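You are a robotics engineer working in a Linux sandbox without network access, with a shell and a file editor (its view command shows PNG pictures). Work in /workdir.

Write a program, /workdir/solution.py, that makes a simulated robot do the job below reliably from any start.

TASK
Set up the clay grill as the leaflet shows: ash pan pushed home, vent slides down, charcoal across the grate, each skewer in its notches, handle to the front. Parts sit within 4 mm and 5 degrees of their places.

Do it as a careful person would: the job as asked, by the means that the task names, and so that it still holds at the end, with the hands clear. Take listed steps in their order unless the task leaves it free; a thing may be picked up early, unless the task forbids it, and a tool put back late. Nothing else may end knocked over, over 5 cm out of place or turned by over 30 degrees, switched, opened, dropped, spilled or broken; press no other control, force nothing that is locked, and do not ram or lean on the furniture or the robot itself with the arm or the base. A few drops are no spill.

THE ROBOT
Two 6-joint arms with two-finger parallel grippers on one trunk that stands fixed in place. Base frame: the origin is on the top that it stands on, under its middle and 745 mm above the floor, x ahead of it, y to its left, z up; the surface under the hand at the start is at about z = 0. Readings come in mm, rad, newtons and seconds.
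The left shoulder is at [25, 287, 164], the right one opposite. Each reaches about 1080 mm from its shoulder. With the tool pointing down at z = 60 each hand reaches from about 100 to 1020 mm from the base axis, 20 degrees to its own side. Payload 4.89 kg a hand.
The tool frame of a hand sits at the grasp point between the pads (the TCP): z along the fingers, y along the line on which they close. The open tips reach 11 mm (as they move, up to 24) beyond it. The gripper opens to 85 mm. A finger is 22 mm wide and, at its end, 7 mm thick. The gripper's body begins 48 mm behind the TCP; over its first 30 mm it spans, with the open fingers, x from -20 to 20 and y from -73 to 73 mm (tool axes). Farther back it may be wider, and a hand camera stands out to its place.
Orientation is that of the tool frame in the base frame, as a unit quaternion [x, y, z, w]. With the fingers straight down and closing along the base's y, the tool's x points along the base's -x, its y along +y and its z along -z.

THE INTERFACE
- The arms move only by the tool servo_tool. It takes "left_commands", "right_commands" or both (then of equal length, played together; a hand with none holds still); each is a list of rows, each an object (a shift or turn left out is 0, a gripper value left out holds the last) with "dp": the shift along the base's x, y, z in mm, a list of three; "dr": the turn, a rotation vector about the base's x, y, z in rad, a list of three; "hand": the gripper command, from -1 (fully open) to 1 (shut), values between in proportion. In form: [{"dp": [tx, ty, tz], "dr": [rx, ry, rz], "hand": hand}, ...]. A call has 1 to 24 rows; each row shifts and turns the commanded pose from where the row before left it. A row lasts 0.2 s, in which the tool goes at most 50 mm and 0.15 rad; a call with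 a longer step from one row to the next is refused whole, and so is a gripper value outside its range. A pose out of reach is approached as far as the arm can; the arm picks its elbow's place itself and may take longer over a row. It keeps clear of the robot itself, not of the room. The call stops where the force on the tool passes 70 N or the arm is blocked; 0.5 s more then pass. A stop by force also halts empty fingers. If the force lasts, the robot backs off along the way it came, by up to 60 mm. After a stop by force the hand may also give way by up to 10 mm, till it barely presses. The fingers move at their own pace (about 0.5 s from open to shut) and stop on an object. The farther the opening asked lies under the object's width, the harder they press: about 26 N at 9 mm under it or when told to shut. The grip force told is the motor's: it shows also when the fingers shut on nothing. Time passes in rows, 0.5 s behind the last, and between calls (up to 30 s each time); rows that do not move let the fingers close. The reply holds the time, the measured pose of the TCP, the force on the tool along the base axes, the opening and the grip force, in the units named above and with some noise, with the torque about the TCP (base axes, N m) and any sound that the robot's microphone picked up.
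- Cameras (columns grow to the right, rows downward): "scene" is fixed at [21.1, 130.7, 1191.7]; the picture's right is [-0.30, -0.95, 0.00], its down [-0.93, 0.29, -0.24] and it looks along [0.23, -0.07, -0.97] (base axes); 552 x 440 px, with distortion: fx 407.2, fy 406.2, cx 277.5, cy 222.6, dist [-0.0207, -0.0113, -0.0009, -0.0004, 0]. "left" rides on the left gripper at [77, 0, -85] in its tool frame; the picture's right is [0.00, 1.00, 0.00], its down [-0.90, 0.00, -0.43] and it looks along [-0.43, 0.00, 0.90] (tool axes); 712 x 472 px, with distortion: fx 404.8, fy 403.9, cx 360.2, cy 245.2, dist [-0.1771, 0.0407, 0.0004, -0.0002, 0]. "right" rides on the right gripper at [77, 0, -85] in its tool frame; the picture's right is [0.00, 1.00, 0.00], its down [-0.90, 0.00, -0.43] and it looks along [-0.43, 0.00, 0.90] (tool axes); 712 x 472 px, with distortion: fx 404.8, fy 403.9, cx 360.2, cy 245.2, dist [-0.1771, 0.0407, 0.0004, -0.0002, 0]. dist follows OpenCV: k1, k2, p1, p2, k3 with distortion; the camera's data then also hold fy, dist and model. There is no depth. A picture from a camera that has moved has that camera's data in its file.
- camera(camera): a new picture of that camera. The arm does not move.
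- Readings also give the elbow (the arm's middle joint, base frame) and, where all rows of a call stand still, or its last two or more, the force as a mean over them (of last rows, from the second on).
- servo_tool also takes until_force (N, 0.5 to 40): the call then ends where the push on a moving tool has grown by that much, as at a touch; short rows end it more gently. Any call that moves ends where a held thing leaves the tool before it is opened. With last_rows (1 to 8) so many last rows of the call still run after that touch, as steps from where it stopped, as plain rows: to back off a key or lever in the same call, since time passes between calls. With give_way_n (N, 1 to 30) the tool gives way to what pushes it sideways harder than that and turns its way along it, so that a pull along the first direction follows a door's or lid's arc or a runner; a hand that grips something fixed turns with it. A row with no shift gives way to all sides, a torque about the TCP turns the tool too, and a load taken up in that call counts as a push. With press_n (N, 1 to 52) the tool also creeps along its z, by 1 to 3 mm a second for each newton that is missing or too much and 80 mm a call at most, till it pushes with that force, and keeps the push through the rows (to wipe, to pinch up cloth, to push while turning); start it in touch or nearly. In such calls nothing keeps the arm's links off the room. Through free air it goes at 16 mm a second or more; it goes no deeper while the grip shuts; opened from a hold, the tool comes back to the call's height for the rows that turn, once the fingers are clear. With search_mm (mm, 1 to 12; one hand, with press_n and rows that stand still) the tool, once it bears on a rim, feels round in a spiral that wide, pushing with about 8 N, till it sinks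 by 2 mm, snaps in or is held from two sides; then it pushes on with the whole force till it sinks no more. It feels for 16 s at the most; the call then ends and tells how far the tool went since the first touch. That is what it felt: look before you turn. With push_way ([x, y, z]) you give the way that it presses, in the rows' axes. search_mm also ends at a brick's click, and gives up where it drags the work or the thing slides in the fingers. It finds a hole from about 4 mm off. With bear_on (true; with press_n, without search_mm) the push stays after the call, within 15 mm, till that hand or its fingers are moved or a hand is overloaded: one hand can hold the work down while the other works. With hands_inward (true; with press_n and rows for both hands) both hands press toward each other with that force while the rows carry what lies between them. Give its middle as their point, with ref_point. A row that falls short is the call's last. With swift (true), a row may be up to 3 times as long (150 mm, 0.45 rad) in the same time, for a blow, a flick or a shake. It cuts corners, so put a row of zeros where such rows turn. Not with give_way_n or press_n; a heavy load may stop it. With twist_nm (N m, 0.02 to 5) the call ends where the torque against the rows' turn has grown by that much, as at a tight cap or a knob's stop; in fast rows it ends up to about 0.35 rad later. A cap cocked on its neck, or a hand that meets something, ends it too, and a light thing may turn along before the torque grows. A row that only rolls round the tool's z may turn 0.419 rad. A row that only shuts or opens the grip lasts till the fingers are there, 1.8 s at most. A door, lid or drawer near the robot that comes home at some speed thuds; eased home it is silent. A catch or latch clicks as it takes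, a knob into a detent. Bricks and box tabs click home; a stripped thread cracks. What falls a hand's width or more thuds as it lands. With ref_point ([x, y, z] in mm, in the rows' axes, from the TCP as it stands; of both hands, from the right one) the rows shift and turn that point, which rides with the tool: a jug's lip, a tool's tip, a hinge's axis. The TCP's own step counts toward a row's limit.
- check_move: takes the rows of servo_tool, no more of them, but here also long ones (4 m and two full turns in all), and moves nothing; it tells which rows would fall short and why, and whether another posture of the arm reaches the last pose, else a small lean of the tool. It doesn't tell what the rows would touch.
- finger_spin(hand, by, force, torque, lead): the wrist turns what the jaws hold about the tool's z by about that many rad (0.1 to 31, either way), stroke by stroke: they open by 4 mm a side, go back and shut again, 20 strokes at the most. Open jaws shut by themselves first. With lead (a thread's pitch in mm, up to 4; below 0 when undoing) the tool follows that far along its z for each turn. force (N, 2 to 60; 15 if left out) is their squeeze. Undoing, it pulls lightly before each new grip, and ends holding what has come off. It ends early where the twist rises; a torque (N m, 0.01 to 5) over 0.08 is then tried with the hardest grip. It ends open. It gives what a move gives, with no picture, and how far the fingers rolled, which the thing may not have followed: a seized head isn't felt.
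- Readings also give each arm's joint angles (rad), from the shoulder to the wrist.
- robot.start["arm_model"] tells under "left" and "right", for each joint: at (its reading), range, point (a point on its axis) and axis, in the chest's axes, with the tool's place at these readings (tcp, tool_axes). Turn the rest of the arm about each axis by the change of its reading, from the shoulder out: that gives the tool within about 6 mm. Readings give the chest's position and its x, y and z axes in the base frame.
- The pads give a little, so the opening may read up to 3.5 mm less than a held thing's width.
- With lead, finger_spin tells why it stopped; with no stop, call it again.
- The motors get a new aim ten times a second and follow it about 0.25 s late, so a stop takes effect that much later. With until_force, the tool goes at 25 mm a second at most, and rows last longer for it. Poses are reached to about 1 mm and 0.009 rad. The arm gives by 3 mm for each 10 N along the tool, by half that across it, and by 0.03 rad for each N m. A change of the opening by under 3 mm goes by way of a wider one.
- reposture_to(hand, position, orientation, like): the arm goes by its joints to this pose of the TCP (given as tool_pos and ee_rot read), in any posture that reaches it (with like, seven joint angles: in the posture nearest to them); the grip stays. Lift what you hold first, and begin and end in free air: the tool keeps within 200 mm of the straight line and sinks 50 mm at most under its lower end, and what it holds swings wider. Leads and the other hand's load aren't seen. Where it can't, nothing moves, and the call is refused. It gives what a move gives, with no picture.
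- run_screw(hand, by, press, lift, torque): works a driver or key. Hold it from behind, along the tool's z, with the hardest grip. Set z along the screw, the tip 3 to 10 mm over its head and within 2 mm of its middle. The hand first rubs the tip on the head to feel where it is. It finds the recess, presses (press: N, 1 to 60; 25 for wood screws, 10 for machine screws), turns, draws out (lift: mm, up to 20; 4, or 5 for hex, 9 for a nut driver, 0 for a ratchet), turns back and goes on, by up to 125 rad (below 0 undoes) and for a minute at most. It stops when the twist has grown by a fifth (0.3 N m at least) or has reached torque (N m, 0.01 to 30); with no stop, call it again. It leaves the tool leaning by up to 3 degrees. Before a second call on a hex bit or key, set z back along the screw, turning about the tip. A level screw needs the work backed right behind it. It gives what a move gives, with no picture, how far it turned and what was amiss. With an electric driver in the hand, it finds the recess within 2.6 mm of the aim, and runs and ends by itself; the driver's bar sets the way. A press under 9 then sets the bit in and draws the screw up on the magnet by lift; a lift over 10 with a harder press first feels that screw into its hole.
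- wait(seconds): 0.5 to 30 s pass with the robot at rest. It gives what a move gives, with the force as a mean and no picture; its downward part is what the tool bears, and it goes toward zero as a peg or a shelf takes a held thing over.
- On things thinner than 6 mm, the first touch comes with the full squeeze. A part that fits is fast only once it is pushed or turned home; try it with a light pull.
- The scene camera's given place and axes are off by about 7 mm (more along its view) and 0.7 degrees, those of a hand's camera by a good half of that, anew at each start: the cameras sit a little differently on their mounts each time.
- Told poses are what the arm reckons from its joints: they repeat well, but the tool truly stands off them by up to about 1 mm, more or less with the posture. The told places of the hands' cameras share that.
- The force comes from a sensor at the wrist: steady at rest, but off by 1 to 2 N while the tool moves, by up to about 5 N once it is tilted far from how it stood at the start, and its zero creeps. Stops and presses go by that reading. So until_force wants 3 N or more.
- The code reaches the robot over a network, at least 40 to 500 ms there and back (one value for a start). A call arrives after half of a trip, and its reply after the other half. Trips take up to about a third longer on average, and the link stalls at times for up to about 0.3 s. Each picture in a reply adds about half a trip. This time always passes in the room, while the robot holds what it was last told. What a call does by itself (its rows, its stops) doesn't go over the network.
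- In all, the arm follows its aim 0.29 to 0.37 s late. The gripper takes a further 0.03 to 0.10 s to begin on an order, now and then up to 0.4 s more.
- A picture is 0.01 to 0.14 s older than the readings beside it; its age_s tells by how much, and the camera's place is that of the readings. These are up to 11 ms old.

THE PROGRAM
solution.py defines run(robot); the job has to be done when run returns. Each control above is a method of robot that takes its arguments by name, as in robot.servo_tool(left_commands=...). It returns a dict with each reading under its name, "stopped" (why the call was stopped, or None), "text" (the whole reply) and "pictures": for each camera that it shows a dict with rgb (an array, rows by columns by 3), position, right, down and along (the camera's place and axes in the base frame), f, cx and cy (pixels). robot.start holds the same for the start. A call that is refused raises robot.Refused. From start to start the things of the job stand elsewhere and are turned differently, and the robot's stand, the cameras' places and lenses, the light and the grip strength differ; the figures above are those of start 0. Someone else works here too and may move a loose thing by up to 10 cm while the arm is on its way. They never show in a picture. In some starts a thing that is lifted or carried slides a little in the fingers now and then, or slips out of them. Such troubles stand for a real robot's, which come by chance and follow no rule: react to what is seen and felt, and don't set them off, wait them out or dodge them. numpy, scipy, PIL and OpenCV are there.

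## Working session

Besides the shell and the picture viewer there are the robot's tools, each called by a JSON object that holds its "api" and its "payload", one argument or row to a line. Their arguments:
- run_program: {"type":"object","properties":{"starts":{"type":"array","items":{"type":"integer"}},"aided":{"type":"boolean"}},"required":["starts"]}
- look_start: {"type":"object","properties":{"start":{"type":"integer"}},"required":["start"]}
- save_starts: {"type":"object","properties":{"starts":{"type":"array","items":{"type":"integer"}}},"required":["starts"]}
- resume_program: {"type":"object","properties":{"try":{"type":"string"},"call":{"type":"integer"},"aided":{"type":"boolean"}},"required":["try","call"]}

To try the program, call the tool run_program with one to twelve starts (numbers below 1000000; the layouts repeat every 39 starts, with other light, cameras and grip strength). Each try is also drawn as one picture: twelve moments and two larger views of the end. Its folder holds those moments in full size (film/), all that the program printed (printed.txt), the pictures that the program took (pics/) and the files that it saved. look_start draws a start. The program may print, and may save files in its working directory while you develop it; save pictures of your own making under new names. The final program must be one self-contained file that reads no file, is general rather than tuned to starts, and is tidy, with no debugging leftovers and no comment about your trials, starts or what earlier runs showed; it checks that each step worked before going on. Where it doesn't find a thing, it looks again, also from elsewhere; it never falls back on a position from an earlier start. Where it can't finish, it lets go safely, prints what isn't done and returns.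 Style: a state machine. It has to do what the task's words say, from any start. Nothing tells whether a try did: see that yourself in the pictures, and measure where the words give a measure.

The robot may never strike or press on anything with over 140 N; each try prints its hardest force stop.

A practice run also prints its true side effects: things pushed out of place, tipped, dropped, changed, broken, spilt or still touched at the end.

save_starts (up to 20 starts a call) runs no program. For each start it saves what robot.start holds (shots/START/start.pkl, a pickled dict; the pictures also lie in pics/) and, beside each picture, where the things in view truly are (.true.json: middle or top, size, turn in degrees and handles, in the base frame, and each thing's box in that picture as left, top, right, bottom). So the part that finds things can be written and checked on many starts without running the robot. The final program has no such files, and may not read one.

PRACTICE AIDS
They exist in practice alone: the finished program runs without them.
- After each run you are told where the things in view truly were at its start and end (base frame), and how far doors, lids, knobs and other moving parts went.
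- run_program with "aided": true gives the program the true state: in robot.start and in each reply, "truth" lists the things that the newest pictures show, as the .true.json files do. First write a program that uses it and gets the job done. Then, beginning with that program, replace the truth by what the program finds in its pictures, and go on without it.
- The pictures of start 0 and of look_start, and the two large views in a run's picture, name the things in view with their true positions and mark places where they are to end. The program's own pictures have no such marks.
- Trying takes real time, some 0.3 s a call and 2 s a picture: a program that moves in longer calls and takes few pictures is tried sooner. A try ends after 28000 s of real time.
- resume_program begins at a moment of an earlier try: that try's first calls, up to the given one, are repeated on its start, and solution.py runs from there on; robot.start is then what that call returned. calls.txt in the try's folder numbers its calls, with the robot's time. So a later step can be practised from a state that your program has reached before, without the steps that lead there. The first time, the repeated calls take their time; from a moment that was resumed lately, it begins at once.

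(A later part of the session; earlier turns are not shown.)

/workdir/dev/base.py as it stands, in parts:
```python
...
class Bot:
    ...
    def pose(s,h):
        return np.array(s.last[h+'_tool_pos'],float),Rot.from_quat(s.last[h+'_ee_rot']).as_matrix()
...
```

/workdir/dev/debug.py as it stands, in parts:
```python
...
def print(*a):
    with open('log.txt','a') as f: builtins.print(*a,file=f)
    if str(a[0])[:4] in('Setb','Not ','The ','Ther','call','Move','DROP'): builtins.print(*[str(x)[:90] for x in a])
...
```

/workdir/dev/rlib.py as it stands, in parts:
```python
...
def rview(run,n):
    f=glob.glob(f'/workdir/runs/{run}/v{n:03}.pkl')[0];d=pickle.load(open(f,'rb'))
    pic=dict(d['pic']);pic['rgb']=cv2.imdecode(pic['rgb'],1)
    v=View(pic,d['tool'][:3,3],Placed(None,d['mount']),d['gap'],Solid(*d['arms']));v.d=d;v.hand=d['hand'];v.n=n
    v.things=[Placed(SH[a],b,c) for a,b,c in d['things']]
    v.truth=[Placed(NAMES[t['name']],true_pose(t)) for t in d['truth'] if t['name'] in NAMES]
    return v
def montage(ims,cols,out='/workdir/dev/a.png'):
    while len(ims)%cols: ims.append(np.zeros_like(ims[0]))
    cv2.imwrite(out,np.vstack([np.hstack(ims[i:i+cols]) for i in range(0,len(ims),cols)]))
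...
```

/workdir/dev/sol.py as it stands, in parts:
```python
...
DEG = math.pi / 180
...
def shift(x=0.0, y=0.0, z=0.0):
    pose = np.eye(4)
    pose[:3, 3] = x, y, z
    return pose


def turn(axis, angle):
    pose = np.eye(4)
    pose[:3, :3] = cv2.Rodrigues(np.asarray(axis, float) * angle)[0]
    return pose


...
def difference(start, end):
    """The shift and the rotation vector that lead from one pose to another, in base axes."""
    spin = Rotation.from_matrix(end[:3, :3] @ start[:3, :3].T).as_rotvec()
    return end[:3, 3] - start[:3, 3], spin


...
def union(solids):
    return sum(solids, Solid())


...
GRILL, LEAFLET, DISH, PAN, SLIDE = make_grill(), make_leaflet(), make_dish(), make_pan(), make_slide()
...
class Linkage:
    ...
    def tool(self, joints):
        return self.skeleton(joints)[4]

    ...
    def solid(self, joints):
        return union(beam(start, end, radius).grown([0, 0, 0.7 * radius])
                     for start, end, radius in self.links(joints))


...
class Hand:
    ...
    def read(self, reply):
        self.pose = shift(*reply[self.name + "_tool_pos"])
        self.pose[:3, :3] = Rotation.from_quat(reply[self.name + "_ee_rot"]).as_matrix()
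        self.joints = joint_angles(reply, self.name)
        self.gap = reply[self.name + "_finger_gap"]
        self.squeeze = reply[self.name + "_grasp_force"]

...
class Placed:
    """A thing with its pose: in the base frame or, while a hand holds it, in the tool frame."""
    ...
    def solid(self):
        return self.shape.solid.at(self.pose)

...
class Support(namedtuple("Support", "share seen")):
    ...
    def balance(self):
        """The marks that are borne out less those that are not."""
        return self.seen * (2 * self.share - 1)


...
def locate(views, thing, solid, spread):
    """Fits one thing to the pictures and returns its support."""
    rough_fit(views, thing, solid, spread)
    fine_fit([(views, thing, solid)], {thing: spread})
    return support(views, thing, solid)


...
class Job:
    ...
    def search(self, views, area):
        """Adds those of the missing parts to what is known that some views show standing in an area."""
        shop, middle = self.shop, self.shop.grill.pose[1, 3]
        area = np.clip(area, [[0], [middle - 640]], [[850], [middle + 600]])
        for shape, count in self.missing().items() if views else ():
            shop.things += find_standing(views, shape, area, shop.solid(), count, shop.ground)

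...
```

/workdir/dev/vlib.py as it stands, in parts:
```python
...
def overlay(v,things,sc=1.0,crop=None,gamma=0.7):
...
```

{"api": "run_program", "payload": {
  "starts": [31,33,36,63,52,56],
  "aided": true
}}

```text
start 31: the program ran to its end; ended at 696 s after 387 calls; force stops 0; side effects: none; picture: runs/033_start31/film.png
truly, at the start (base frame, mm): clay grill middle [455.0, 23.0, 58.0], turned -87.0 degrees; ash pan middle [265.0, 22.0, 15.0], turned -91.0 degrees; fire grate middle [169.0, 262.0, 11.0], turned -79.0 degrees; charcoal log middle [306.0, -123.0, 18.0], turned 99.0 degrees; charcoal log middle [170.0, -186.0, 18.0], turned -102.0 degrees; charcoal log middle [273.0, -405.0, 18.0], turned -57.0 degrees; vent slide middle [323.0, -191.0, 22.0], turned -111.0 degrees; vent slide middle [458.0, -170.0, 22.0], turned 179.0 degrees; rim frame middle [416.0, 349.0, 13.0], turned -114.0 degrees; notched bar middle [557.0, 330.0, 8.0], turned -90.0 degrees; notched bar middle [611.0, -218.0, 8.0], turned 61.0 degrees; dumpling skewer middle [425.0, -315.0, 18.0], turned -90.0 degrees; leek skewer middle [441.0, -440.0, 11.0], turned 106.0 degrees; meatball skewer middle [425.0, -263.0, 18.0], turned -90.0 degrees; leaflet middle [687.0, 306.0, 133.0], turned -92.0 degrees; square dish middle [427.0, -315.0, 6.0], turned -90.0 degrees
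truly, at the end (base frame, mm): clay grill middle [455.0, 23.0, 58.0], turned -87.0 degrees; ash pan middle [429.0, 22.0, 41.0], turned -87.0 degrees; fire grate middle [455.0, 24.0, 69.0], turned -87.0 degrees; charcoal log middle [448.0, 90.0, 82.0], turned 94.0 degrees; charcoal log middle [458.0, -41.0, 82.0], turned -87.0 degrees; charcoal log middle [454.0, 24.0, 82.0], turned 93.0 degrees; vent slide middle [447.0, 164.0, 52.0], turned 93.0 degrees; vent slide middle [463.0, -117.0, 52.0], turned -87.0 degrees; rim frame middle [455.0, 23.0, 116.0], turned -87.0 degrees; notched bar middle [400.0, 19.0, 127.0], turned -87.0 degrees; notched bar middle [510.0, 26.0, 127.0], turned 93.0 degrees; dumpling skewer middle [436.0, 88.0, 130.0], turned -87.0 degrees; leek skewer middle [437.0, 22.0, 130.0], turned -87.0 degrees; meatball skewer middle [442.0, -44.0, 130.0], turned -86.0 degrees
The grill is set up.
calls 387 pics 86 time 696.2 cpu 62.951195396

start 33: the program ran to its end; ended at 692 s after 369 calls; force stops 0; side effects: none; picture: runs/033_start33/film.png
truly, at the start (base frame, mm): clay grill middle [473.0, 37.0, 58.0], turned -88.0 degrees; ash pan middle [288.0, 24.0, 15.0], turned -14.0 degrees; fire grate middle [274.0, 318.0, 11.0], turned -105.0 degrees; charcoal log middle [274.0, -112.0, 18.0], turned -85.0 degrees; charcoal log middle [274.0, -211.0, 18.0], turned 154.0 degrees; charcoal log middle [298.0, -333.0, 18.0], turned 134.0 degrees; vent slide middle [362.0, -160.0, 22.0], turned -115.0 degrees; vent slide middle [551.0, -142.0, 22.0], turned -153.0 degrees; rim frame middle [440.0, 356.0, 13.0], turned -92.0 degrees; notched bar middle [552.0, 320.0, 8.0], turned -86.0 degrees; notched bar middle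 [654.0, -74.0, 8.0], turned 94.0 degrees; dumpling skewer middle [476.0, -313.0, 18.0], turned -83.0 degrees; leek skewer middle [483.0, -365.0, 16.0], turned -83.0 degrees; meatball skewer middle [470.0, -261.0, 18.0], turned -83.0 degrees; leaflet middle [695.0, 294.0, 133.0], turned -90.0 degrees; square dish middle [478.0, -313.0, 6.0], turned -83.0 degrees
truly, at the end (base frame, mm): clay grill middle [474.0, 37.0, 58.0], turned -88.0 degrees; ash pan middle [448.0, 36.0, 41.0], turned -88.0 degrees; fire grate middle [475.0, 37.0, 69.0], turned -89.0 degrees; charcoal log middle [476.0, -30.0, 82.0], turned -88.0 degrees; charcoal log middle [471.0, 103.0, 82.0], turned 92.0 degrees; charcoal log middle [474.0, 37.0, 82.0], turned 92.0 degrees; vent slide middle [478.0, -103.0, 52.0], turned -88.0 degrees; vent slide middle [470.0, 178.0, 52.0], turned 92.0 degrees; rim frame middle [475.0, 37.0, 116.0], turned -88.0 degrees; notched bar middle [420.0, 36.0, 127.0], turned -88.0 degrees; notched bar middle [529.0, 39.0, 127.0], turned 92.0 degrees; dumpling skewer middle [456.0, 103.0, 130.0], turned -88.0 degrees; leek skewer middle [456.0, 37.0, 130.0], turned -88.0 degrees; meatball skewer middle [459.0, -29.0, 130.0], turned -88.0 degrees
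The grill is set up.
calls 369 pics 86 time 692.2 cpu 68.336630358

start 36: the program ran to its end; ended at 789 s after 410 calls; force stops 0; side effects: none; picture: runs/033_start36/film.png
truly, at the start (base frame, mm): clay grill middle [489.0, 32.0, 58.0], turned -93.0 degrees; ash pan middle [290.0, 103.0, 15.0], turned 136.0 degrees; fire grate middle [241.0, 353.0, 11.0], turned -80.0 degrees; charcoal log middle [574.0, -166.0, 18.0], turned 88.0 degrees; charcoal log middle [308.0, -83.0, 18.0], turned 8.0 degrees; charcoal log middle [271.0, -312.0, 18.0], turned -33.0 degrees; vent slide middle [289.0, -178.0, 22.0], turned -88.0 degrees; vent slide middle [387.0, -166.0, 22.0], turned 109.0 degrees; rim frame middle [419.0, 365.0, 13.0], turned -98.0 degrees; notched bar middle [548.0, 372.0, 8.0], turned -94.0 degrees; notched bar middle [718.0, -108.0, 8.0], turned -110.0 degrees; dumpling skewer middle [485.0, -353.0, 18.0], turned -99.0 degrees; leek skewer middle [476.0, -404.0, 16.0], turned -99.0 degrees; meatball skewer middle [493.0, -302.0, 18.0], turned -99.0 degrees; square dish middle [486.0, -353.0, 6.0], turned -99.0 degrees; leaflet middle [679.0, 290.0, 133.0], turned -89.0 degrees
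truly, at the end (base frame, mm): clay grill middle [489.0, 32.0, 58.0], turned -93.0 degrees; ash pan middle [464.0, 33.0, 41.0], turned -93.0 degrees; fire grate middle [488.0, 32.0, 69.0], turned -93.0 degrees; charcoal log middle [487.0, -34.0, 82.0], turned 87.0 degrees; charcoal log middle [492.0, 98.0, 82.0], turned 88.0 degrees; charcoal log middle [489.0, 32.0, 82.0], turned 87.0 degrees; vent slide middle [482.0, -109.0, 52.0], turned -93.0 degrees; vent slide middle [496.0, 173.0, 52.0], turned 87.0 degrees; rim frame middle [490.0, 31.0, 116.0], turned -93.0 degrees; notched bar middle [435.0, 33.0, 127.0], turned -92.0 degrees; notched bar middle [545.0, 28.0, 127.0], turned -92.0 degrees; dumpling skewer middle [475.0, 97.0, 130.0], turned -93.0 degrees; leek skewer middle [471.0, 30.0, 130.0], turned -93.0 degrees; meatball skewer middle [469.0, -35.0, 130.0], turned -92.0 degrees
Setback: the right hand stopped on its way: stopped in row 8 (right hand): the held thing left the 
The grill is set up.
calls 410 pics 95 time 789.1 cpu 67.453822649

start 63: the program ran to its end; ended at 1069 s after 537 calls; force stops 0; side effects: none; picture: runs/033_start63/film.png
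truly, at the start (base frame, mm): clay grill middle [463.0, 69.0, 58.0], turned -89.0 degrees; ash pan middle [265.0, 128.0, 15.0], turned -109.0 degrees; fire grate middle [267.0, 363.0, 11.0], turned -87.0 degrees; charcoal log middle [230.0, -58.0, 18.0], turned -108.0 degrees; charcoal log middle [172.0, -147.0, 18.0], turned 120.0 degrees; charcoal log middle [175.0, -327.0, 18.0], turned -94.0 degrees; vent slide middle [328.0, -145.0, 22.0], turned -110.0 degrees; vent slide middle [333.0, -70.0, 22.0], turned 81.0 degrees; rim frame middle [441.0, 423.0, 13.0], turned -83.0 degrees; notched bar middle [556.0, 355.0, 8.0], turned -91.0 degrees; notched bar middle [599.0, -73.0, 8.0], turned 72.0 degrees; dumpling skewer middle [396.0, -305.0, 18.0], turned -62.0 degrees; leek skewer middle [415.0, -363.0, 16.0], turned -72.0 degrees; meatball skewer middle [372.0, -259.0, 18.0], turned -62.0 degrees; leaflet middle [691.0, 343.0, 133.0], turned -91.0 degrees; square dish middle [398.0, -304.0, 6.0], turned -62.0 degrees
truly, at the end (base frame, mm): clay grill middle [463.0, 69.0, 58.0], turned -89.0 degrees; ash pan middle [438.0, 68.0, 41.0], turned -89.0 degrees; fire grate middle [463.0, 69.0, 69.0], turned -88.0 degrees; charcoal log middle [464.0, 134.0, 82.0], turned -88.0 degrees; charcoal log middle [464.0, 3.0, 82.0], turned 92.0 degrees; charcoal log middle [465.0, 68.0, 82.0], turned -89.0 degrees; vent slide middle [467.0, -73.0, 52.0], turned -89.0 degrees; vent slide middle [460.0, 210.0, 52.0], turned 91.0 degrees; rim frame middle [464.0, 69.0, 116.0], turned -88.0 degrees; notched bar middle [519.0, 70.0, 127.0], turned -88.0 degrees; notched bar middle [410.0, 68.0, 127.0], turned 91.0 degrees; dumpling skewer middle [445.0, 133.0, 130.0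], turned -89.0 degrees; leek skewer middle [446.0, 68.0, 130.0], turned -89.0 degrees; meatball skewer middle [448.0, 3.0, 130.0], turned -89.0 degrees
Setback: the vent slide is not where it was seen
Setback: the vent slide stays 40 mm short of its place
Setback: the vent slide stays 38 mm short of its place
Setback: the right hand stopped on its way: stopped in row 6 (right hand): the held thing left the 
The grill is set up.
calls 537 pics 120 time 1068.5 cpu 79.316318511

start 52: the program ran to its end; ended at 756 s after 388 calls; force stops 0; side effects: none; picture: runs/033_start52/film.png
truly, at the start (base frame, mm): clay grill middle [475.0, 33.0, 58.0], turned -93.0 degrees; ash pan middle [270.0, 49.0, 15.0], turned -84.0 degrees; fire grate middle [218.0, 288.0, 11.0], turned -116.0 degrees; charcoal log middle [291.0, -102.0, 18.0], turned -24.0 degrees; charcoal log middle [362.0, -264.0, 18.0], turned -118.0 degrees; charcoal log middle [238.0, -369.0, 18.0], turned 106.0 degrees; vent slide middle [372.0, -140.0, 22.0], turned -101.0 degrees; vent slide middle [539.0, -183.0, 22.0], turned -155.0 degrees; rim frame middle [420.0, 349.0, 13.0], turned -101.0 degrees; notched bar middle [552.0, 326.0, 8.0], turned -85.0 degrees; notched bar middle [681.0, -76.0, 8.0], turned 126.0 degrees; dumpling skewer middle [546.0, -339.0, 18.0], turned -91.0 degrees; leek skewer middle [530.0, -404.0, 16.0], turned -88.0 degrees; meatball skewer middle [548.0, -287.0, 18.0], turned -91.0 degrees; square dish middle [548.0, -339.0, 6.0], turned -91.0 degrees; leaflet middle [691.0, 281.0, 133.0], turned -92.0 degrees
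truly, at the end (base frame, mm): clay grill middle [475.0, 33.0, 58.0], turned -93.0 degrees; ash pan middle [450.0, 34.0, 41.0], turned -93.0 degrees; fire grate middle [475.0, 32.0, 69.0], turned -93.0 degrees; charcoal log middle [471.0, -33.0, 82.0], turned -93.0 degrees; charcoal log middle [481.0, 100.0, 82.0], turned -94.0 degrees; charcoal log middle [474.0, 32.0, 82.0], turned -94.0 degrees; vent slide middle [468.0, -108.0, 52.0], turned -93.0 degrees; vent slide middle [483.0, 173.0, 52.0], turned 87.0 degrees; rim frame middle [476.0, 32.0, 116.0], turned -93.0 degrees; notched bar middle [531.0, 29.0, 127.0], turned -93.0 degrees; notched bar middle [422.0, 35.0, 127.0], turned 87.0 degrees; dumpling skewer middle [463.0, 99.0, 130.0], turned -93.0 degrees; leek skewer middle [457.0, 32.0, 130.0], turned -93.0 degrees; meatball skewer middle [455.0, -33.0, 130.0], turned -93.0 degrees
Setback: the right hand stopped on its way: stopped in row 9 (right hand): the held thing left the 
The grill is set up.
calls 388 pics 93 time 756.1 cpu 68.100500573

start 56: the program ran to its end; ended at 837 s after 461 calls; force stops 0; side effects: none; picture: runs/033_start56/film.png
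truly, at the start (base frame, mm): clay grill middle [460.0, 30.0, 58.0], turned -90.0 degrees; ash pan middle [248.0, 64.0, 15.0], turned 74.0 degrees; fire grate middle [235.0, 323.0, 11.0], turned -68.0 degrees; charcoal log middle [228.0, -132.0, 18.0], turned -178.0 degrees; charcoal log middle [343.0, -392.0, 18.0], turned 134.0 degrees; charcoal log middle [107.0, -206.0, 18.0], turned -134.0 degrees; vent slide middle [381.0, -186.0, 22.0], turned -75.0 degrees; vent slide middle [455.0, -160.0, 22.0], turned -146.0 degrees; rim frame middle [432.0, 350.0, 13.0], turned -100.0 degrees; notched bar middle [573.0, 366.0, 8.0], turned -85.0 degrees; notched bar middle [651.0, -130.0, 8.0], turned 144.0 degrees; dumpling skewer middle [534.0, -352.0, 18.0], turned -104.0 degrees; leek skewer middle [521.0, -402.0, 16.0], turned -104.0 degrees; meatball skewer middle [547.0, -301.0, 18.0], turned -104.0 degrees; leaflet middle [699.0, 282.0, 133.0], turned -90.0 degrees; square dish middle [535.0, -352.0, 6.0], turned -104.0 degrees
truly, at the end (base frame, mm): clay grill middle [461.0, 30.0, 58.0], turned -91.0 degrees; ash pan middle [436.0, 29.0, 41.0], turned -91.0 degrees; fire grate middle [462.0, 31.0, 69.0], turned -90.0 degrees; charcoal log middle [461.0, 94.0, 82.0], turned -91.0 degrees; charcoal log middle [461.0, -36.0, 82.0], turned 89.0 degrees; charcoal log middle [461.0, 31.0, 82.0], turned -90.0 degrees; vent slide middle [463.0, 171.0, 52.0], turned 89.0 degrees; vent slide middle [460.0, -111.0, 52.0], turned -91.0 degrees; rim frame middle [462.0, 29.0, 116.0], turned -91.0 degrees; notched bar middle [517.0, 29.0, 127.0], turned -90.0 degrees; notched bar middle [407.0, 29.0, 127.0], turned 89.0 degrees; dumpling skewer middle [445.0,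 95.0, 130.0], turned -90.0 degrees; leek skewer middle [443.0, 29.0, 130.0], turned -90.0 degrees; meatball skewer middle [444.0, -37.0, 130.0], turned -90.0 degrees
Setback: the vent slide stays 40 mm short of its place
Setback: the right hand stopped on its way: stopped in row 3 (right hand): the held thing left the 
The grill is set up.
calls 461 pics 110 time 837.4 cpu 72.407722133
```

```bash
cd /workdir; grep -n "" runs/033_start63/log.txt | sed -n '/PLAN vent slide.*left vent/,/PLAN grate/p' | grep -v "fit v.[0-9]*, [0-9]*, [0-9]*, [0-9]*\] [a-uw-z]" | cut -c1-190 | head -110
```

```text
28:[86 t=191] PLAN vent slide at [332.7 -69.9   0. ] -> left vent slide left lean 0 x [-1.  0. -0.] open 28 cost 10.7 cpu 0.6
29:    fit v[27] vent slide s=0.93 last=[0.93, 93.64] d=[ 0.1  0.  -0.2] r=[0.  0.  0.1] vs truth [-0.1  0.1 -0.2] yaw 0.2 tilt 0.0/0
30:   MOVED approach vent slide [268.0, -119.0, 22.0] 87.0 tilt 0
31:    fit v[27, 28] vent slide s=0.33 last=[0.0, 95.27] d=[ 0.   0.1 -0.3] r=[0. 0. 0.] vs truth [64.9 49.2 -0.5] yaw -5.8 tilt 0.0/0
32:Setback: the vent slide is not where it was seen
33:    fit v[29] grill s=1.00 last=[1.0, 318.21] d=[-0.4  0.1 -0.2] r=[ 0.  0. -0.] vs truth [ 0.4 -0.4  5.1] yaw 0.4 tilt 0.0/0
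34:[100 t=220] sight_grill up to v29 [] ['vent slide']
38:    fit v[30, 31, 32, 33] vent slide s=0.95 last=[0.91, 62.63] d=[ 0. -0.  0.] r=[ 0.  0. -0.] vs truth [ 0.3 -0.3  0. ] yaw -0.6 tilt 0.0/0
40:    fit v[30, 31, 32, 33] vent slide s=0.87 last=[0.86, 64.61] d=[-0.3 -0.7  1.9] r=[0.2 0.2 0.1] vs truth [ 0.2 -0.4  1.1] yaw 0.6 tilt 0.4/0
41:[108 t=230] inspect up to v33 ['vent slide vs truth [ 0.3 -0.3  0. ] yaw -0.6 tilt 0.0/0'] []
42:   found [('vent s', 268, -119, 86)] cpu 2.4
43:[108 t=230] PLAN vent slide at [ 268.3 -119.3    0. ] -> left vent slide left lean 25 x [-0.9  0.   0.4] open 28 cost 3.5 cpu 1.2
44:    fit v[34] vent slide s=0.93 last=[0.93, 101.66] d=[-0.3 -0.2 -0.5] r=[ 0.   0.  -0.1] vs truth [ 0.  -0.5 -0.5] yaw -0.7 tilt 0.0/0
45:    fit v[34, 35] vent slide s=0.88 last=[0.85, 106.63] d=[0.1 0.2 0.4] r=[ 0.  0. -0.] vs truth [ 0.1 -0.3 -0.1] yaw -0.7 tilt 0.0/0
46:    gap 10.0 36.8
47:    fit v[36] vent slide held s=0.85 last=[0.85, 98.42] d=[-0.2  0.1  3.8] r=[ 0.2 -2.4 -0.1] vs truth [ 0.2 -1.1  0.1] yaw -0.4 tilt 2.5/7
48:    fit v[36] grill s=0.99 last=[0.99, 106.86] d=[-0.3  0.1 -0.1] r=[ 0.   0.  -0.1] vs truth [ 0.3 -0.   5.1] yaw 0.4 tilt 0.0/0
49:    fit v[36, 37] vent slide held s=0.85 last=[0.85, 96.83] d=[-0.  -0.   0.1] r=[0.  0.  0.1] vs truth [-0.  -1.4 -0.2] yaw -0.5 tilt 0.3/5
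50:    fit v[37] grill s=0.99 last=[0.99, 88.31] d=[-0.3  0.1 -0.3] r=[ 0.  0. -0.] vs truth [0.1 0.1 4.9] yaw 0.4 tilt 0.0/0
51:      stop: stopped in row 8 (left hand): touch [ 1.  -3.3 -0.1] at [ 0.9  0.8 40.2] [ 0.2 -0.1 -0. ] []
52:    not seated, try 1
53:    fit v[38] vent slide held s=0.84 last=[0.84, 97.87] d=[ 0.2 -0.  -0.3] r=[0.  0.1 0.1] vs truth [-0.1 -1.   0.5] yaw 0.3 tilt 0.4/5
54:    fit v[38] grill s=0.99 last=[0.99, 88.71] d=[ 0.   0.1 -0.3] r=[ 0.  0. -0.] vs truth [0.1 0.3 4.9] yaw 0.4 tilt 0.0/0
55:      stop: stopped in row 8 (left hand): touch [ 1.7 -0.6  0.4] at [-0.6 -0.6 41.7] [-0.3 -0.  -0.1] []
56:    not seated, try 2
57:    fit v[39] vent slide held s=0.85 last=[0.85, 97.91] d=[-0.1 -0.   0.1] r=[-0.  -0.1  0. ] vs truth [-0.4 -1.1  0.8] yaw 0.3 tilt 0.2/5
58:    fit v[39] grill s=0.99 last=[0.99, 87.57] d=[ 0.1 -0.3 -0.2] r=[0. 0. 0.] vs truth [ 0.2 -0.   5.1] yaw 0.4 tilt 0.0/0
59:      stop: stopped in row 8 (left hand): touch [ 1.6  0.3 -1.7] at [ 0.7  0.8 40.1] [ 0.1 -0.  -0. ] []
60:    not seated, try 3
61:    fit v[40] vent slide held s=0.84 last=[0.84, 97.85] d=[ 0.1  0.  -0.2] r=[-0.1 -0.  -0.1] vs truth [ 0.  -1.6  0.2] yaw 0.3 tilt 0.2/5
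62:    fit v[40] grill s=0.99 last=[0.99, 89.5] d=[ 0.1 -0.1 -0.4] r=[0. 0. 0.] vs truth [ 0.3 -0.1  4.9] yaw 0.4 tilt 0.0/0
63:      stop: stopped in row 8 (left hand): touch [ 0.9 -0.8  0.4] at [-1.4  0.8 41.9] [ 0.1  0.2 -0.1] []
64:    not seated, try 4
65:    fit v[41] vent slide held s=0.84 last=[0.84, 97.09] d=[-0.1 -0.1  0.3] r=[0.1 0.  0.2] vs truth [-0.3 -1.   0.1] yaw 0.2 tilt 0.3/5
66:    fit v[41] grill s=0.99 last=[0.99, 89.24] d=[-0.1  0.  -0.2] r=[0. 0. 0.] vs truth [ 0.2 -0.   5. ] yaw 0.5 tilt 0.0/0
67:      stop: stopped in row 8 (left hand): touch [ 1.3 -0.4  0.5] at [-0.1  1.7 41.2] [-0.2  0.   0.3] []
68:    not seated, try 5
69:    fit v[42] vent slide held s=0.83 last=[0.83, 96.97] d=[ 0.2 -0.  -0.4] r=[ 0. -0.  0.] vs truth [-0.  -1.8  0.3] yaw 0.2 tilt 0.4/5
70:    fit v[42] grill s=0.99 last=[0.99, 89.05] d=[-0.1 -0.1 -0.3] r=[ 0.  0. -0.] vs truth [ 0.1 -0.1  4.9] yaw 0.4 tilt 0.0/0
71:      stop: stopped in row 8 (left hand): touch [ 1.2 -3.2 -0.7] at [ 0.6 -0.8 40. ] [ 0.4 -0.3 -0.2] []
72:Setback: the vent slide stays 40 mm short of its place
73:      stop: stopped in row 13 (left hand): touch [ 0.1 -1.4  0.1] at [ 0.7 -0.2  1.8] [ 0.3 -0.2 -0.2] []
74:    seated off [ 0.7 -0.2  1.8] [ 0.3 -0.2 -0.2] squeeze 36.4 tries 0
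75:   MOVED sight_grill vent slide [437.0, 261.0, 22.0] 150.0 tilt 0
76:    fit v[43] grill s=1.00 last=[1.0, 308.43] d=[-0.1  0.  -0.4] r=[0. 0. 0.] vs truth [-0.1 -0.1  4.9] yaw 0.4 tilt 0.0/0
77:[158 t=314] sight_grill up to v43 [] []
78:[158 t=314] PLAN vent slide at [440.  259.4   0. ] -> left vent slide right lean 25 x [-0.9  0.   0.4] open 28 cost 3.6 cpu 1.0
79:    fit v[44] vent slide s=0.91 last=[0.91, 104.68] d=[-3.5  1.7  0.2] r=[ 0.  0. -0.] vs truth [-0.5  0.1  0.2] yaw -0.0 tilt 0.0/0
80:    fit v[44, 45] vent slide s=0.84 last=[0.84, 109.24] d=[-0.1  0.2  0.7] r=[ 0.  0. -0.] vs truth [-0.6  0.3  0.8] yaw -0.1 tilt 0.0/0
81:    gap 10.0 36.5
82:    fit v[46] vent slide held s=0.76 last=[0.76, 102.99] d=[2.2 0.2 0.2] r=[-0.1 -0.1 -0.2] vs truth [ 0.4 -0.9  2.7] yaw -0.3 tilt 0.2/4
83:    fit v[46] grill s=0.99 last=[0.99, 83.43] d=[ 0.6  0.1 -0.4] r=[0.  0.  0.1] vs truth [ 0.6 -0.   4.9] yaw 0.5 tilt 0.0/0
84:      stop: stopped in row 8 (right hand): touch [-0.1  1.7 -0.3] at [ 1.2 -0.1 40.8] [ 0.1 -0.5  0. ] []
85:    not seated, try 1
86:    fit v[47] vent slide held s=0.77 last=[0.77, 102.86] d=[-0.2 -0.1  0.5] r=[0.1 0.  0.1] vs truth [-0.3 -0.8  2.3] yaw 0.5 tilt 0.6/4
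87:    fit v[47] grill s=0.99 last=[0.99, 80.46] d=[-0.   0.1 -0.3] r=[0. 0. 0.] vs truth [0.6 0.1 4.9] yaw 0.6 tilt 0.0/0
88:      stop: stopped in row 8 (right hand): touch [-0.1 -2.4 -3.3] at [ 1.5  0.3 39.4] [-0.4 -0.8 -0.1] []
89:    not seated, try 2
90:    fit v[48] vent slide held s=0.78 last=[0.78, 102.59] d=[-0.2  0.   0.3] r=[-0. -0. -0.] vs truth [ 0.  -0.7  1.4] yaw 0.4 tilt 0.7/4
91:    fit v[48] grill s=0.98 last=[0.98, 79.32] d=[ 0.  -0.1 -0.6] r=[ 0.  0. -0.] vs truth [0.6 0.  4.6] yaw 0.5 tilt 0.0/0
92:      stop: stopped in row 8 (right hand): touch [-0.3  2.3 -1.7] at [ 1.  -0.1 40. ] [ 0.  -0.3 -0.1] []
93:    not seated, try 3
94:    fit v[49] vent slide held s=0.79 last=[0.79, 102.96] d=[-0.1 -0.   0.3] r=[ 0.1  0.  -0. ] vs truth [ 0.8 -0.9  2.2] yaw 0.4 tilt 0.1/4
95:    fit v[49] grill s=0.99 last=[0.99, 80.5] d=[ 0.3  0.1 -0.1] r=[0. 0. 0.] vs truth [0.9 0.1 5.2] yaw 0.5 tilt 0.0/0
96:      stop: stopped in row 8 (right hand): touch [-0.7  0.5  1.2] at [-0.7  0.1 42.6] [ 0.1 -0.2 -0.1] []
97:    not seated, try 4
98:    fit v[50] vent slide held s=0.80 last=[0.8, 102.77] d=[-0.1  0.   0.2] r=[-0.1  0.  -0.1] vs truth [ 0.8 -0.7  1.5] yaw -0.0 tilt 0.4/4
99:    fit v[50] grill s=0.99 last=[0.99, 80.44] d=[-0.1 -0.2 -0.4] r=[ 0.  0. -0.] vs truth [ 0.8 -0.1  4.8] yaw 0.5 tilt 0.0/0
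100:      stop: stopped in row 8 (right hand): touch [-0.8  0.1  0. ] at [ 0.8  1.5 39.8] [-0.1 -0.1 -0.2] []
101:    not seated, try 5
102:    fit v[51] vent slide held s=0.82 last=[0.82, 102.54] d=[-0.2  0.   0.4] r=[-0.  -0.  -0.1] vs truth [-0.5 -0.8  1.1] yaw 0.3 tilt 0.6/4
103:    fit v[51] grill s=0.99 last=[0.99, 80.4] d=[-0.3 -0.  -0.5] r=[0. 0. 0.] vs truth [ 0.5 -0.1  4.8] yaw 0.5 tilt 0.0/0
104:      stop: stopped in row 8 (right hand): touch [-1.2 -3.  -1.8] at [ 1.2 -1.1 38.1] [ 0.2 -0.8  0.1] []
105:Setback: the vent slide stays 38 mm short of its place
106:      stop: stopped in row 13 (right hand): touch [-1.9  0.2  1.2] at [-0.2  0.7  1.9] [ 0.2  0.2 -0.1] []
107:    seated off [-0.2  0.7  1.9] [ 0.2  0.2 -0.1] squeeze 36.9 tries 0
108:    fit v[52] grill s=1.00 last=[1.0, 318.96] d=[-0.3 -0.2 -0.1] r=[ 0.  0. -0.] vs truth [ 0.3 -0.3  5.1] yaw 0.5 tilt 0.0/0
109:[211 t=415] sight_grill up to v52 [] []
110:[211 t=415] PLAN vent slide at [440.  259.4   0. ] -> left vent slide right lean 20 x [-0.9  0.   0.3] open 28 cost 4.1 cpu 1.0
111:    fit v[53] vent slide s=0.90 last=[0.9, 105.68] d=[-3.5  2.  -0.1] r=[ 0.   0.  -0.6] vs truth [-0.5 -0.6 -0.1] yaw -0.6 tilt 0.0/0
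112:    fit v[53, 54] vent slide s=0.85 last=[0.87, 112.76] d=[-0.2  0.3  0.5] r=[0.  0.  0.3] vs truth [-0.7 -0.2  0.5] yaw -0.2 tilt 0.0/0
113:    gap 10.0 36.2
114:    fit v[55] vent slide held s=0.90 last=[0.9, 86.53] d=[-0.2  0.1  0.2] r=[-0.1 -0.3 -0.1] vs truth [ 0.   0.6 -0.1] yaw 0.4 tilt 0.4/0
115:    fit v[55] grill s=0.98 last=[0.98, 99.83] d=[ 0.4  0.2 -0.5] r=[ 0.  0. -0.] vs truth [ 0.7 -0.1  4.7] yaw 0.5 tilt 0.0/0
116:      stop: stopped in row 9 (right hand): touch [-0.5  0.1  1.3] at [-0.6  0.2  0.3] [-0.1  0.2 -0. ] []
117:    seated off [-0.6  0.2  0.3] [-0.1  0.2 -0. ] squeeze 36.4 tries 0
118:    fit v[56, 57] grill s=0.76 last=[0.48, 119.33] d=[-0.1  0.2 -0.4] r=[ 0.  0. -0.] vs truth [0.6 0.  4.9] yaw 0.5 tilt 0.0/0
119:    fit v[56, 57] vent slide s=0.82 last=[0.91, 88.85] d=[0.2 1.  1. ] r=[-0.1  0.2 -0.1] vs truth [0.1 0.5 1. ] yaw 0.4 tilt 0.2/1
120:    VERIFY left vent slide [-1.   0.2  1.2] [-0.2 -0.1 -0.1]
121:[235 t=459] PLAN grate at [267.4 363.9   0. ] -> grate left lean 10 x [0.  1.  0.2] open 85 cost 2.7 cpu 0.3
```

```bash
cd /workdir/dev; grep -n "" ../runs/033_start56/log.txt | grep -B22 -m1 "stays 40" | grep "held\|PLAN" | cut -c1-190; cat > w6.py <<'EOF'
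from rlib import *
ims=[]
for a in sys.argv[1:]:
    run,n=a.split(':');v=rview(run,int(n));t=[t for t in v.things if t.held][0];solid=union(x.solid() for x in v.things if not x.held and x.shape is not DISH)
    b=t.pose.copy();print(a,[ (x['tilt'],x['centre']) for x in v.d['truth'] if x['name']=='vent slide'])
    for tip in range(-12,13,2):
        c=Placed(t.shape,b@shift(0,0,40)@turn(Y,tip*DEG)@shift(0,0,-40),True)
        s=locate([v],c,solid,np.array([1.5,0.6,1.5,0.2*DEG,0.05*DEG,0.4*DEG]))
        P=v.tool@c.pose;print('  ',tip,np.array(s).round(2),round(s.balance(),1),np.r_[difference(b,c.pose)[0]],'tilt',round(math.degrees(math.acos(P[2,2])),1))
    ims.append(overlay(v,[t],2.5,(220,90,500,300)))
montage(ims,2)
EOF
python3 w6.py 033_start63:38 033_start63:47 033_start63:55
```

```text
44:    fit v[34] vent slide held s=0.97 last=[0.97, 99.15] d=[-0.1 -0.1  0.1] r=[ 0.1 -0.   0.1] vs truth [-0.  -2.2 -1.7] yaw 0.3 tilt 0.2/8
48:    fit v[35] vent slide held s=0.96 last=[0.96, 100.27] d=[-0.1 -0.   0.1] r=[-0.1 -0.   0. ] vs truth [-0.3 -2.5 -1.9] yaw -0.3 tilt 0.3/7
52:    fit v[36] vent slide held s=0.97 last=[0.97, 98.98] d=[ 0.1 -0.  -0. ] r=[0.  0.1 0.1] vs truth [ 0.5 -2.9 -1.9] yaw -0.4 tilt 0.3/8
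56:    fit v[37] vent slide held s=0.96 last=[0.96, 100.37] d=[-0.   0.1  0. ] r=[-0.1 -0.  -0.1] vs truth [ 0.3 -2.7 -1.7] yaw 0.2 tilt 0.2/8
60:    fit v[38] vent slide held s=0.97 last=[0.97, 99.24] d=[-0.1  0.  -0. ] r=[-0.  -0.1 -0. ] vs truth [-0.3 -2.2 -1.3] yaw -0.3 tilt 0.3/8
033_start63:38 [(0, [467.0, -73.0, 52.0]), (5, [459.0, 219.0, 106.0])]
   -12 [ 0.73 80.74] 37.1 [-6.46 -0.02 -6.6 ] tilt 12.1
   -10 [ 0.73 81.13] 37.3 [-5.61  0.02 -5.22] tilt 10.2
   -8 [ 0.73 80.8 ] 37.9 [-4.68  0.05 -4.04] tilt 8.2
   -6 [ 0.72 82.32] 35.5 [-4.75  0.02 -0.46] tilt 6.1
   -4 [ 0.8 85.4] 51.5 [-2.8   0.15 -1.03] tilt 4.2
   -2 [ 0.85 95.79] 66.1 [-0.98 -0.02 -1.32] tilt 2.2
   0 [ 0.84 98.14] 66.7 [ 0.18 -0.06 -0.32] tilt 0.4
   2 [ 0.79 84.42] 49.4 [1.03 0.03 1.3 ] tilt 1.9
   4 [ 0.72 77.79] 34.1 [ 2.72 -0.02  1.48] tilt 3.8
   6 [ 0.67 79.03] 26.9 [5.17 0.22 0.16] tilt 5.8
   8 [ 0.65 80.73] 23.6 [ 7.28  0.1  -0.23] tilt 7.9
   10 [ 0.66 82.94] 26.0 [8.27 0.11 1.3 ] tilt 9.9
   12 [ 0.69 76.82] 28.9 [ 9.42 -0.06  2.44] tilt 11.8
033_start63:47 [(0, [467.0, -73.0, 52.0]), (4, [460.0, 219.0, 104.0])]
   -12 [ 0.7  85.77] 34.3 [-8.06 -0.2  -3.8 ] tilt 12.7
   -10 [ 0.7  86.09] 34.1 [-6.88 -0.09 -2.91] tilt 10.6
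   -8 [ 0.68 85.76] 31.5 [-6.03 -0.12 -1.34] tilt 8.7
   -6 [ 0.67 89.41] 31.2 [-4.91  0.02 -0.21] tilt 6.7
   -4 [ 0.75 89.82] 44.7 [-4.75 -0.19  2.86] tilt 4.7
   -2 [ 0.82 97.44] 63.2 [-2.82 -0.04  2.5 ] tilt 2.6
   0 [  0.84 102.81] 70.4 [-1.05 -0.05  2.17] tilt 0.7
   2 [ 0.78 89.78] 50.2 [ 0.69 -0.1   2.15] tilt 1.4
   4 [ 0.74 86.43] 40.9 [ 1.14 -0.25  4.83] tilt 3.4
   6 [ 0.74 83.55] 40.7 [ 2.54 -0.08  5.42] tilt 5.3
   8 [ 0.68 83.51] 30.3 [ 3.89 -0.04  6.41] tilt 7.4
   10 [ 0.69 85.99] 32.6 [ 5.15 -0.22  7.22] tilt 9.2
   12 [ 0.75 85.55] 42.0 [ 6.52 -0.23  8.27] tilt 11.4
033_start63:55 [(1, [467.0, -73.0, 52.0]), (0, [459.0, 217.0, 106.0])]
   -12 [ 0.73 83.7 ] 38.7 [-7.77 -0.12 -4.94] tilt 12.1
   -10 [ 0.79 85.8 ] 49.9 [-6.87  0.04 -3.1 ] tilt 10.0
   -8 [ 0.76 84.48] 43.7 [-6.65 -0.93 -0.61] tilt 8.1
   -6 [ 0.68 82.35] 30.5 [-5.36  0.06  0.38] tilt 6.0
   -4 [ 0.69 82.56] 32.1 [-4.19 -0.88  1.42] tilt 4.1
   -2 [ 0.73 84.09] 39.0 [-1.51  0.11 -0.32] tilt 2.1
   0 [ 0.89 83.87] 65.4 [-0.88  0.06  1.92] tilt 0.1
   2 [ 0.84 85.81] 58.0 [1.16 0.21 1.49] tilt 1.9
   4 [ 0.77 83.87] 45.5 [2.7  0.06 2.02] tilt 3.9
   6 [ 0.78 83.1 ] 45.9 [ 3.75 -0.01  3.36] tilt 5.9
   8 [ 0.76 82.14] 42.7 [5.41 0.11 3.78] tilt 8.0
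   10 [ 0.79 86.14] 49.7 [7.06 0.07 4.24] tilt 10.0
   12 [ 0.74 79.08] 38.0 [ 8.36 -0.04  5.04] tilt 11.9
```

View /workdir/dev/a.png

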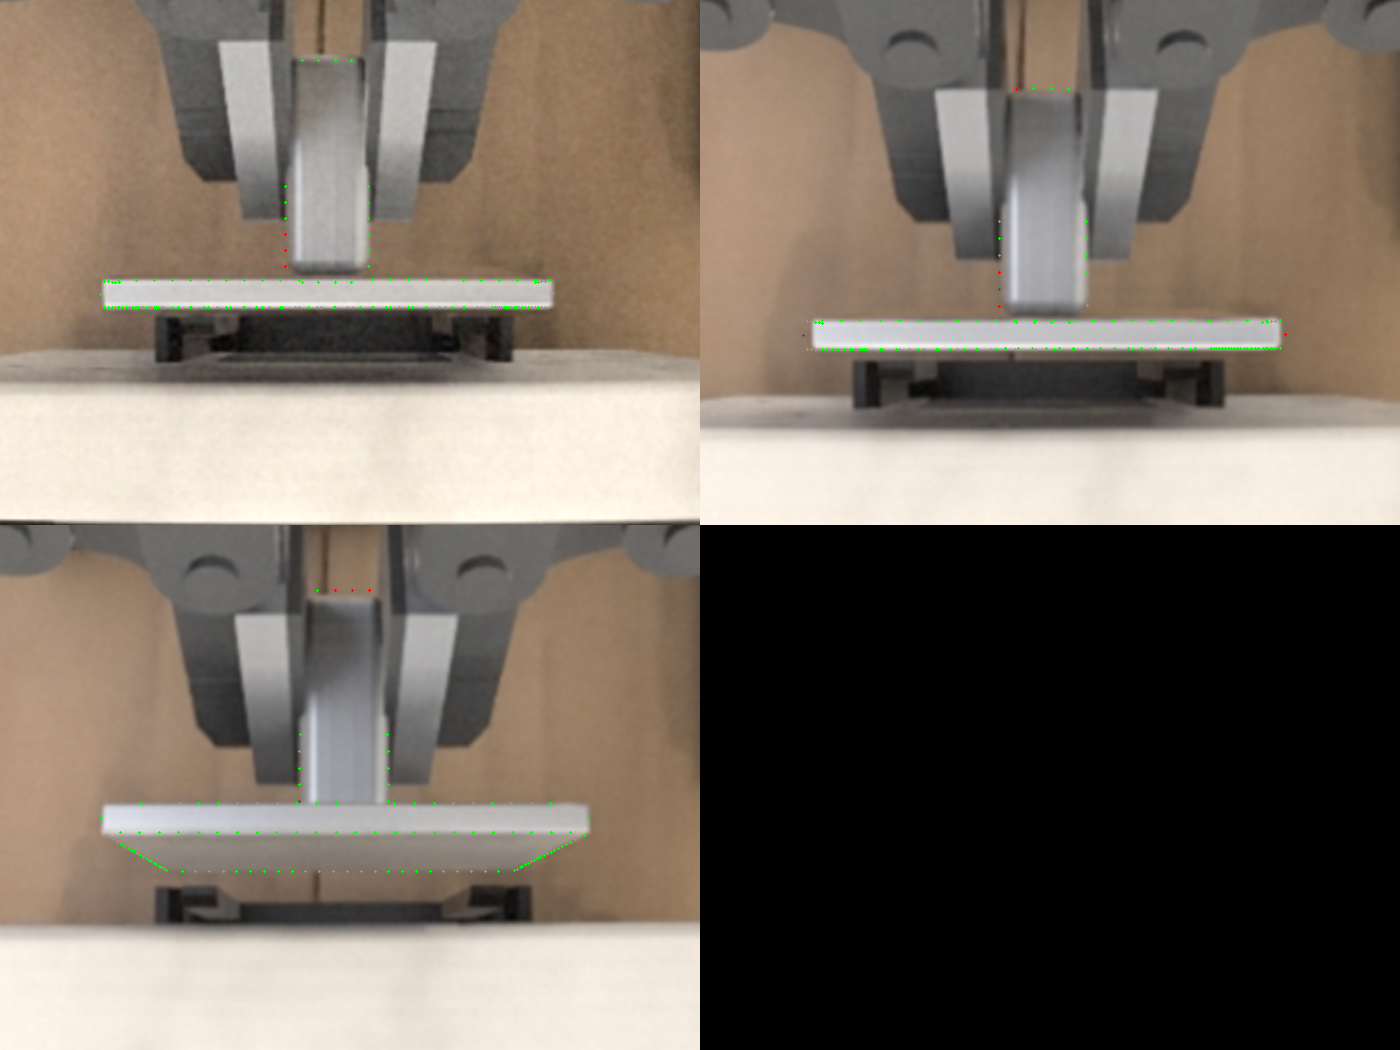

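```bash
cd /workdir; grep -h "seated off" runs/0{26,31,32,33}_*/log.txt | awk '{print $NF}' | sort | uniq -c; grep -h -B0 "not seated, try 1" runs/0{26,31,32,33}_*/log.txt | wc -l; grep -B12 "tries [1-5]" runs/0{19,26,31,32,33}_*/log.txt | grep "seated off\|stop" | cut -c1-200 | head -20
python3 - <<'EOF'
import re,glob
for f in sorted(glob.glob('/workdir/runs/03[123]_*/log.txt')):
    L=open(f).read().split('\n');out=[]
    for i,l in enumerate(L):
        m=re.search(r'VERIFY (\w+) log \[(.*?)\]',l)
        if m:
            s=[x for x in L[i-6:i] if 'seated off' in x][-1];p=[x for x in L[:i] if 'PLAN' in x][-1]
            a=list(map(float,re.search(r'\[(.*?)\]',s)[1].split()));b=list(map(float,m[2].split()))
            out.append(f"{m[1][0]} {re.search(r'(left|right) lean (\d+)',p)[2]:>2} z{a[2]:4.1f} -> {b[0]:4.1f},{b[1]:4.1f}")
    print(f[14:25].ljust(12),' | '.join(out))
EOF
```

```text
    317 0
      4 1
      1 2
      1 4
25
runs/019_start0/log.txt-      stop: stopped in row 14 (right hand): touch [-0.1 -0.4  1.4] at [-0.3  0.4 10.1] [-0.3 -0.1  0.1] []
runs/019_start0/log.txt-      stop: stopped in row 13 (right hand): touch [ 0.1 -1.3  1.3] at [-0.1 -0.7 21.7] [-0.3 -0.1  0.1] []
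runs/019_start0/log.txt-      stop: stopped in row 9 (right hand): touch [-0.1 -1.3  1.5] at [ 0.2 -0.4 35.3] [ 0.1  0.1 -0.2] []
runs/019_start0/log.txt:    seated off [-1.7  0.6 -1.8] [-0.   0.2 -0.3] force [ 0.3 -1.   4.6] tries 3
runs/019_start23/log.txt-      stop: stopped in row 9 (left hand): touch [ 0.1 -0.3 -1.6] at [ 0.3  0.7 34.8] [ 0.  -0.1 -0.2] []
runs/019_start23/log.txt-      stop: stopped in row 9 (left hand): touch [ 0.3 -0.3  0.6] at [0.2 0.1 0.2] [ 0.2 -0.1  0.4] []
runs/019_start23/log.txt:    seated off [0.2 0.1 0.2] [ 0.2 -0.1  0.4] force [ 0.3 -0.3  0.6] tries 1
runs/019_start3/log.txt-      stop: stopped in row 6 (right hand): touch [0.1 0.1 0.3] at [-0.6  0.9  7.6] [0.3 0.3 0.1] []
runs/019_start3/log.txt-      stop: stopped in row 8 (right hand): touch [0.3 0.1 0.5] at [0.6 0.3 3.9] [ 0.   0.3 -0. ] []
runs/019_start3/log.txt:    seated off [0.6 0.3 3.9] [ 0.   0.3 -0. ] force [0.3 0.1 0.5] tries 1
runs/019_start37/log.txt-      stop: stopped in row 7 (left hand): touch [0.4 0.3 2.9] at [ -1.  -37.3   3.6] [ 0.4 -0.2 -0.2] []
runs/019_start37/log.txt-      stop: stopped in row 9 (left hand): touch [ 0.6 -1.3  0.2] at [-0.5  0.1  1.7] [ 0.5  0.2 -0. ] []
runs/019_start37/log.txt:    seated off [-0.5  0.1  1.7] [ 0.5  0.2 -0. ] force [ 0.6 -1.3  0.2] tries 1
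runs/031_start13/log.txt:    seated off [0.8 0.3 6.6] [ 0.1 -0.1 -0.3] squeeze 24.5 tries 1
runs/031_start13/log.txt:    seated off [1.5 0.1 6.8] [-0.   0.1  0.2] squeeze 24.9 tries 2
runs/031_start16/log.txt:    seated off [-0.4  0.7  6.6] [0.2 0.2 0.1] squeeze 31.9 tries 4
runs/032_start25/log.txt-      stop: stopped in row 10 (right hand): touch [0.  1.1 0.5] at [-0.8  0.6 33. ] [-0.2 -0.   0.1] []
runs/032_start25/log.txt-      stop: stopped in row 9 (right hand): touch [ 0.4 -0.3  2.3] at [-0.8 -0.5  0.4] [ 0.  -0.3  0. ] []
runs/032_start25/log.txt:    seated off [-0.8 -0.5  0.4] [ 0.  -0.3  0. ] squeeze 20.7 tries 1
runs/033_start56/log.txt-      stop: stopped in row 6 (left hand): touch [-0.4 -0.9 -1.6] at [  -3.  -118.9    4.5] [-0.1 -0.1 -5.1] []
031_start10  l  0 z 6.4 -> -0.6, 0.3 | r  0 z 5.7 -> -0.4, 1.0 | m  0 z 2.8 -> -0.4, 0.4
031_start11  l  0 z 5.3 ->  0.5, 0.7 | r  0 z 6.6 ->  0.2,-0.0 | m 30 z 2.8 -> -1.5,-0.2
031_start13  l  0 z 6.6 -> -0.4,-0.3 | r  0 z 6.8 ->  1.3,-0.2 | m 20 z 1.2 -> -1.9,-0.1
031_start14  l  0 z 5.8 -> -0.8,-0.4 | r 10 z 5.8 -> -1.6,-0.1 | m 30 z 2.0 ->  0.5, 0.1
031_start16  l  0 z 6.6 -> -2.0, 0.7 | r 10 z 6.8 ->  0.2, 0.6 | m 20 z 3.8 ->  0.3, 0.4
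031_start17  l  0 z 5.8 ->  0.0, 0.3 | r  0 z 6.6 ->  0.5, 0.1 | m 20 z 2.6 -> -0.6,-0.0
032_start20  l 10 z 5.8 -> -0.5,-2.1 | r 10 z 5.9 -> -0.6,-1.4 | m  0 z 0.8 -> -1.7,-0.8
032_start24  l  0 z 4.9 -> -0.3, 0.9 | r  0 z 4.9 ->  0.4, 0.7 | m 20 z 1.5 ->  0.4, 1.2
032_start25  l  0 z 4.1 ->  1.5, 0.2 | r  0 z 4.5 ->  0.7, 0.2 | m 30 z-1.0 ->  0.2, 0.3
032_start26  l  0 z 5.2 ->  0.2, 0.0 | r 10 z 4.2 -> -3.0, 0.1 | m 10 z 0.9 ->  0.7, 0.1
032_start27  l  0 z 4.9 ->  0.4,-1.4 | r  0 z 5.4 ->  0.2,-1.5 | m 20 z 0.6 -> -0.5,-0.8
032_start28  l  0 z 6.6 ->  0.0,-0.4 | r  0 z 6.1 ->  0.7,-0.8 | m  0 z 0.1 ->  0.1, 1.8
033_start31  l  0 z 6.6 ->  0.3,-2.9 | r  0 z 5.9 -> -1.0, 0.2 | m 10 z 0.3 -> -1.1,-1.1
033_start33  l  0 z 5.9 -> -0.1,-0.8 | r  0 z 4.4 ->  0.6, 0.5 | m  0 z 1.4 ->  0.5, 0.1
033_start36  l  0 z 5.4 ->  0.1, 0.1 | r  0 z 5.1 -> -0.5, 0.8 | m 10 z 0.6 -> -1.3,-0.4
033_start52  l  0 z 5.1 -> -0.8, 1.9 | r  0 z 5.1 ->  0.2,-0.7 | m  0 z 0.5 ->  0.7,-1.2
033_start56  l  0 z 5.6 ->  1.9,-0.8 | r  0 z 4.7 ->  0.3, 0.4 | m 20 z 0.0 -> -0.6,-0.2
033_start63  l  0 z 5.6 ->  1.0, 2.1 | r  0 z 5.2 -> -0.1,-1.1 | m 20 z 1.0 -> -0.3, 1.1
```

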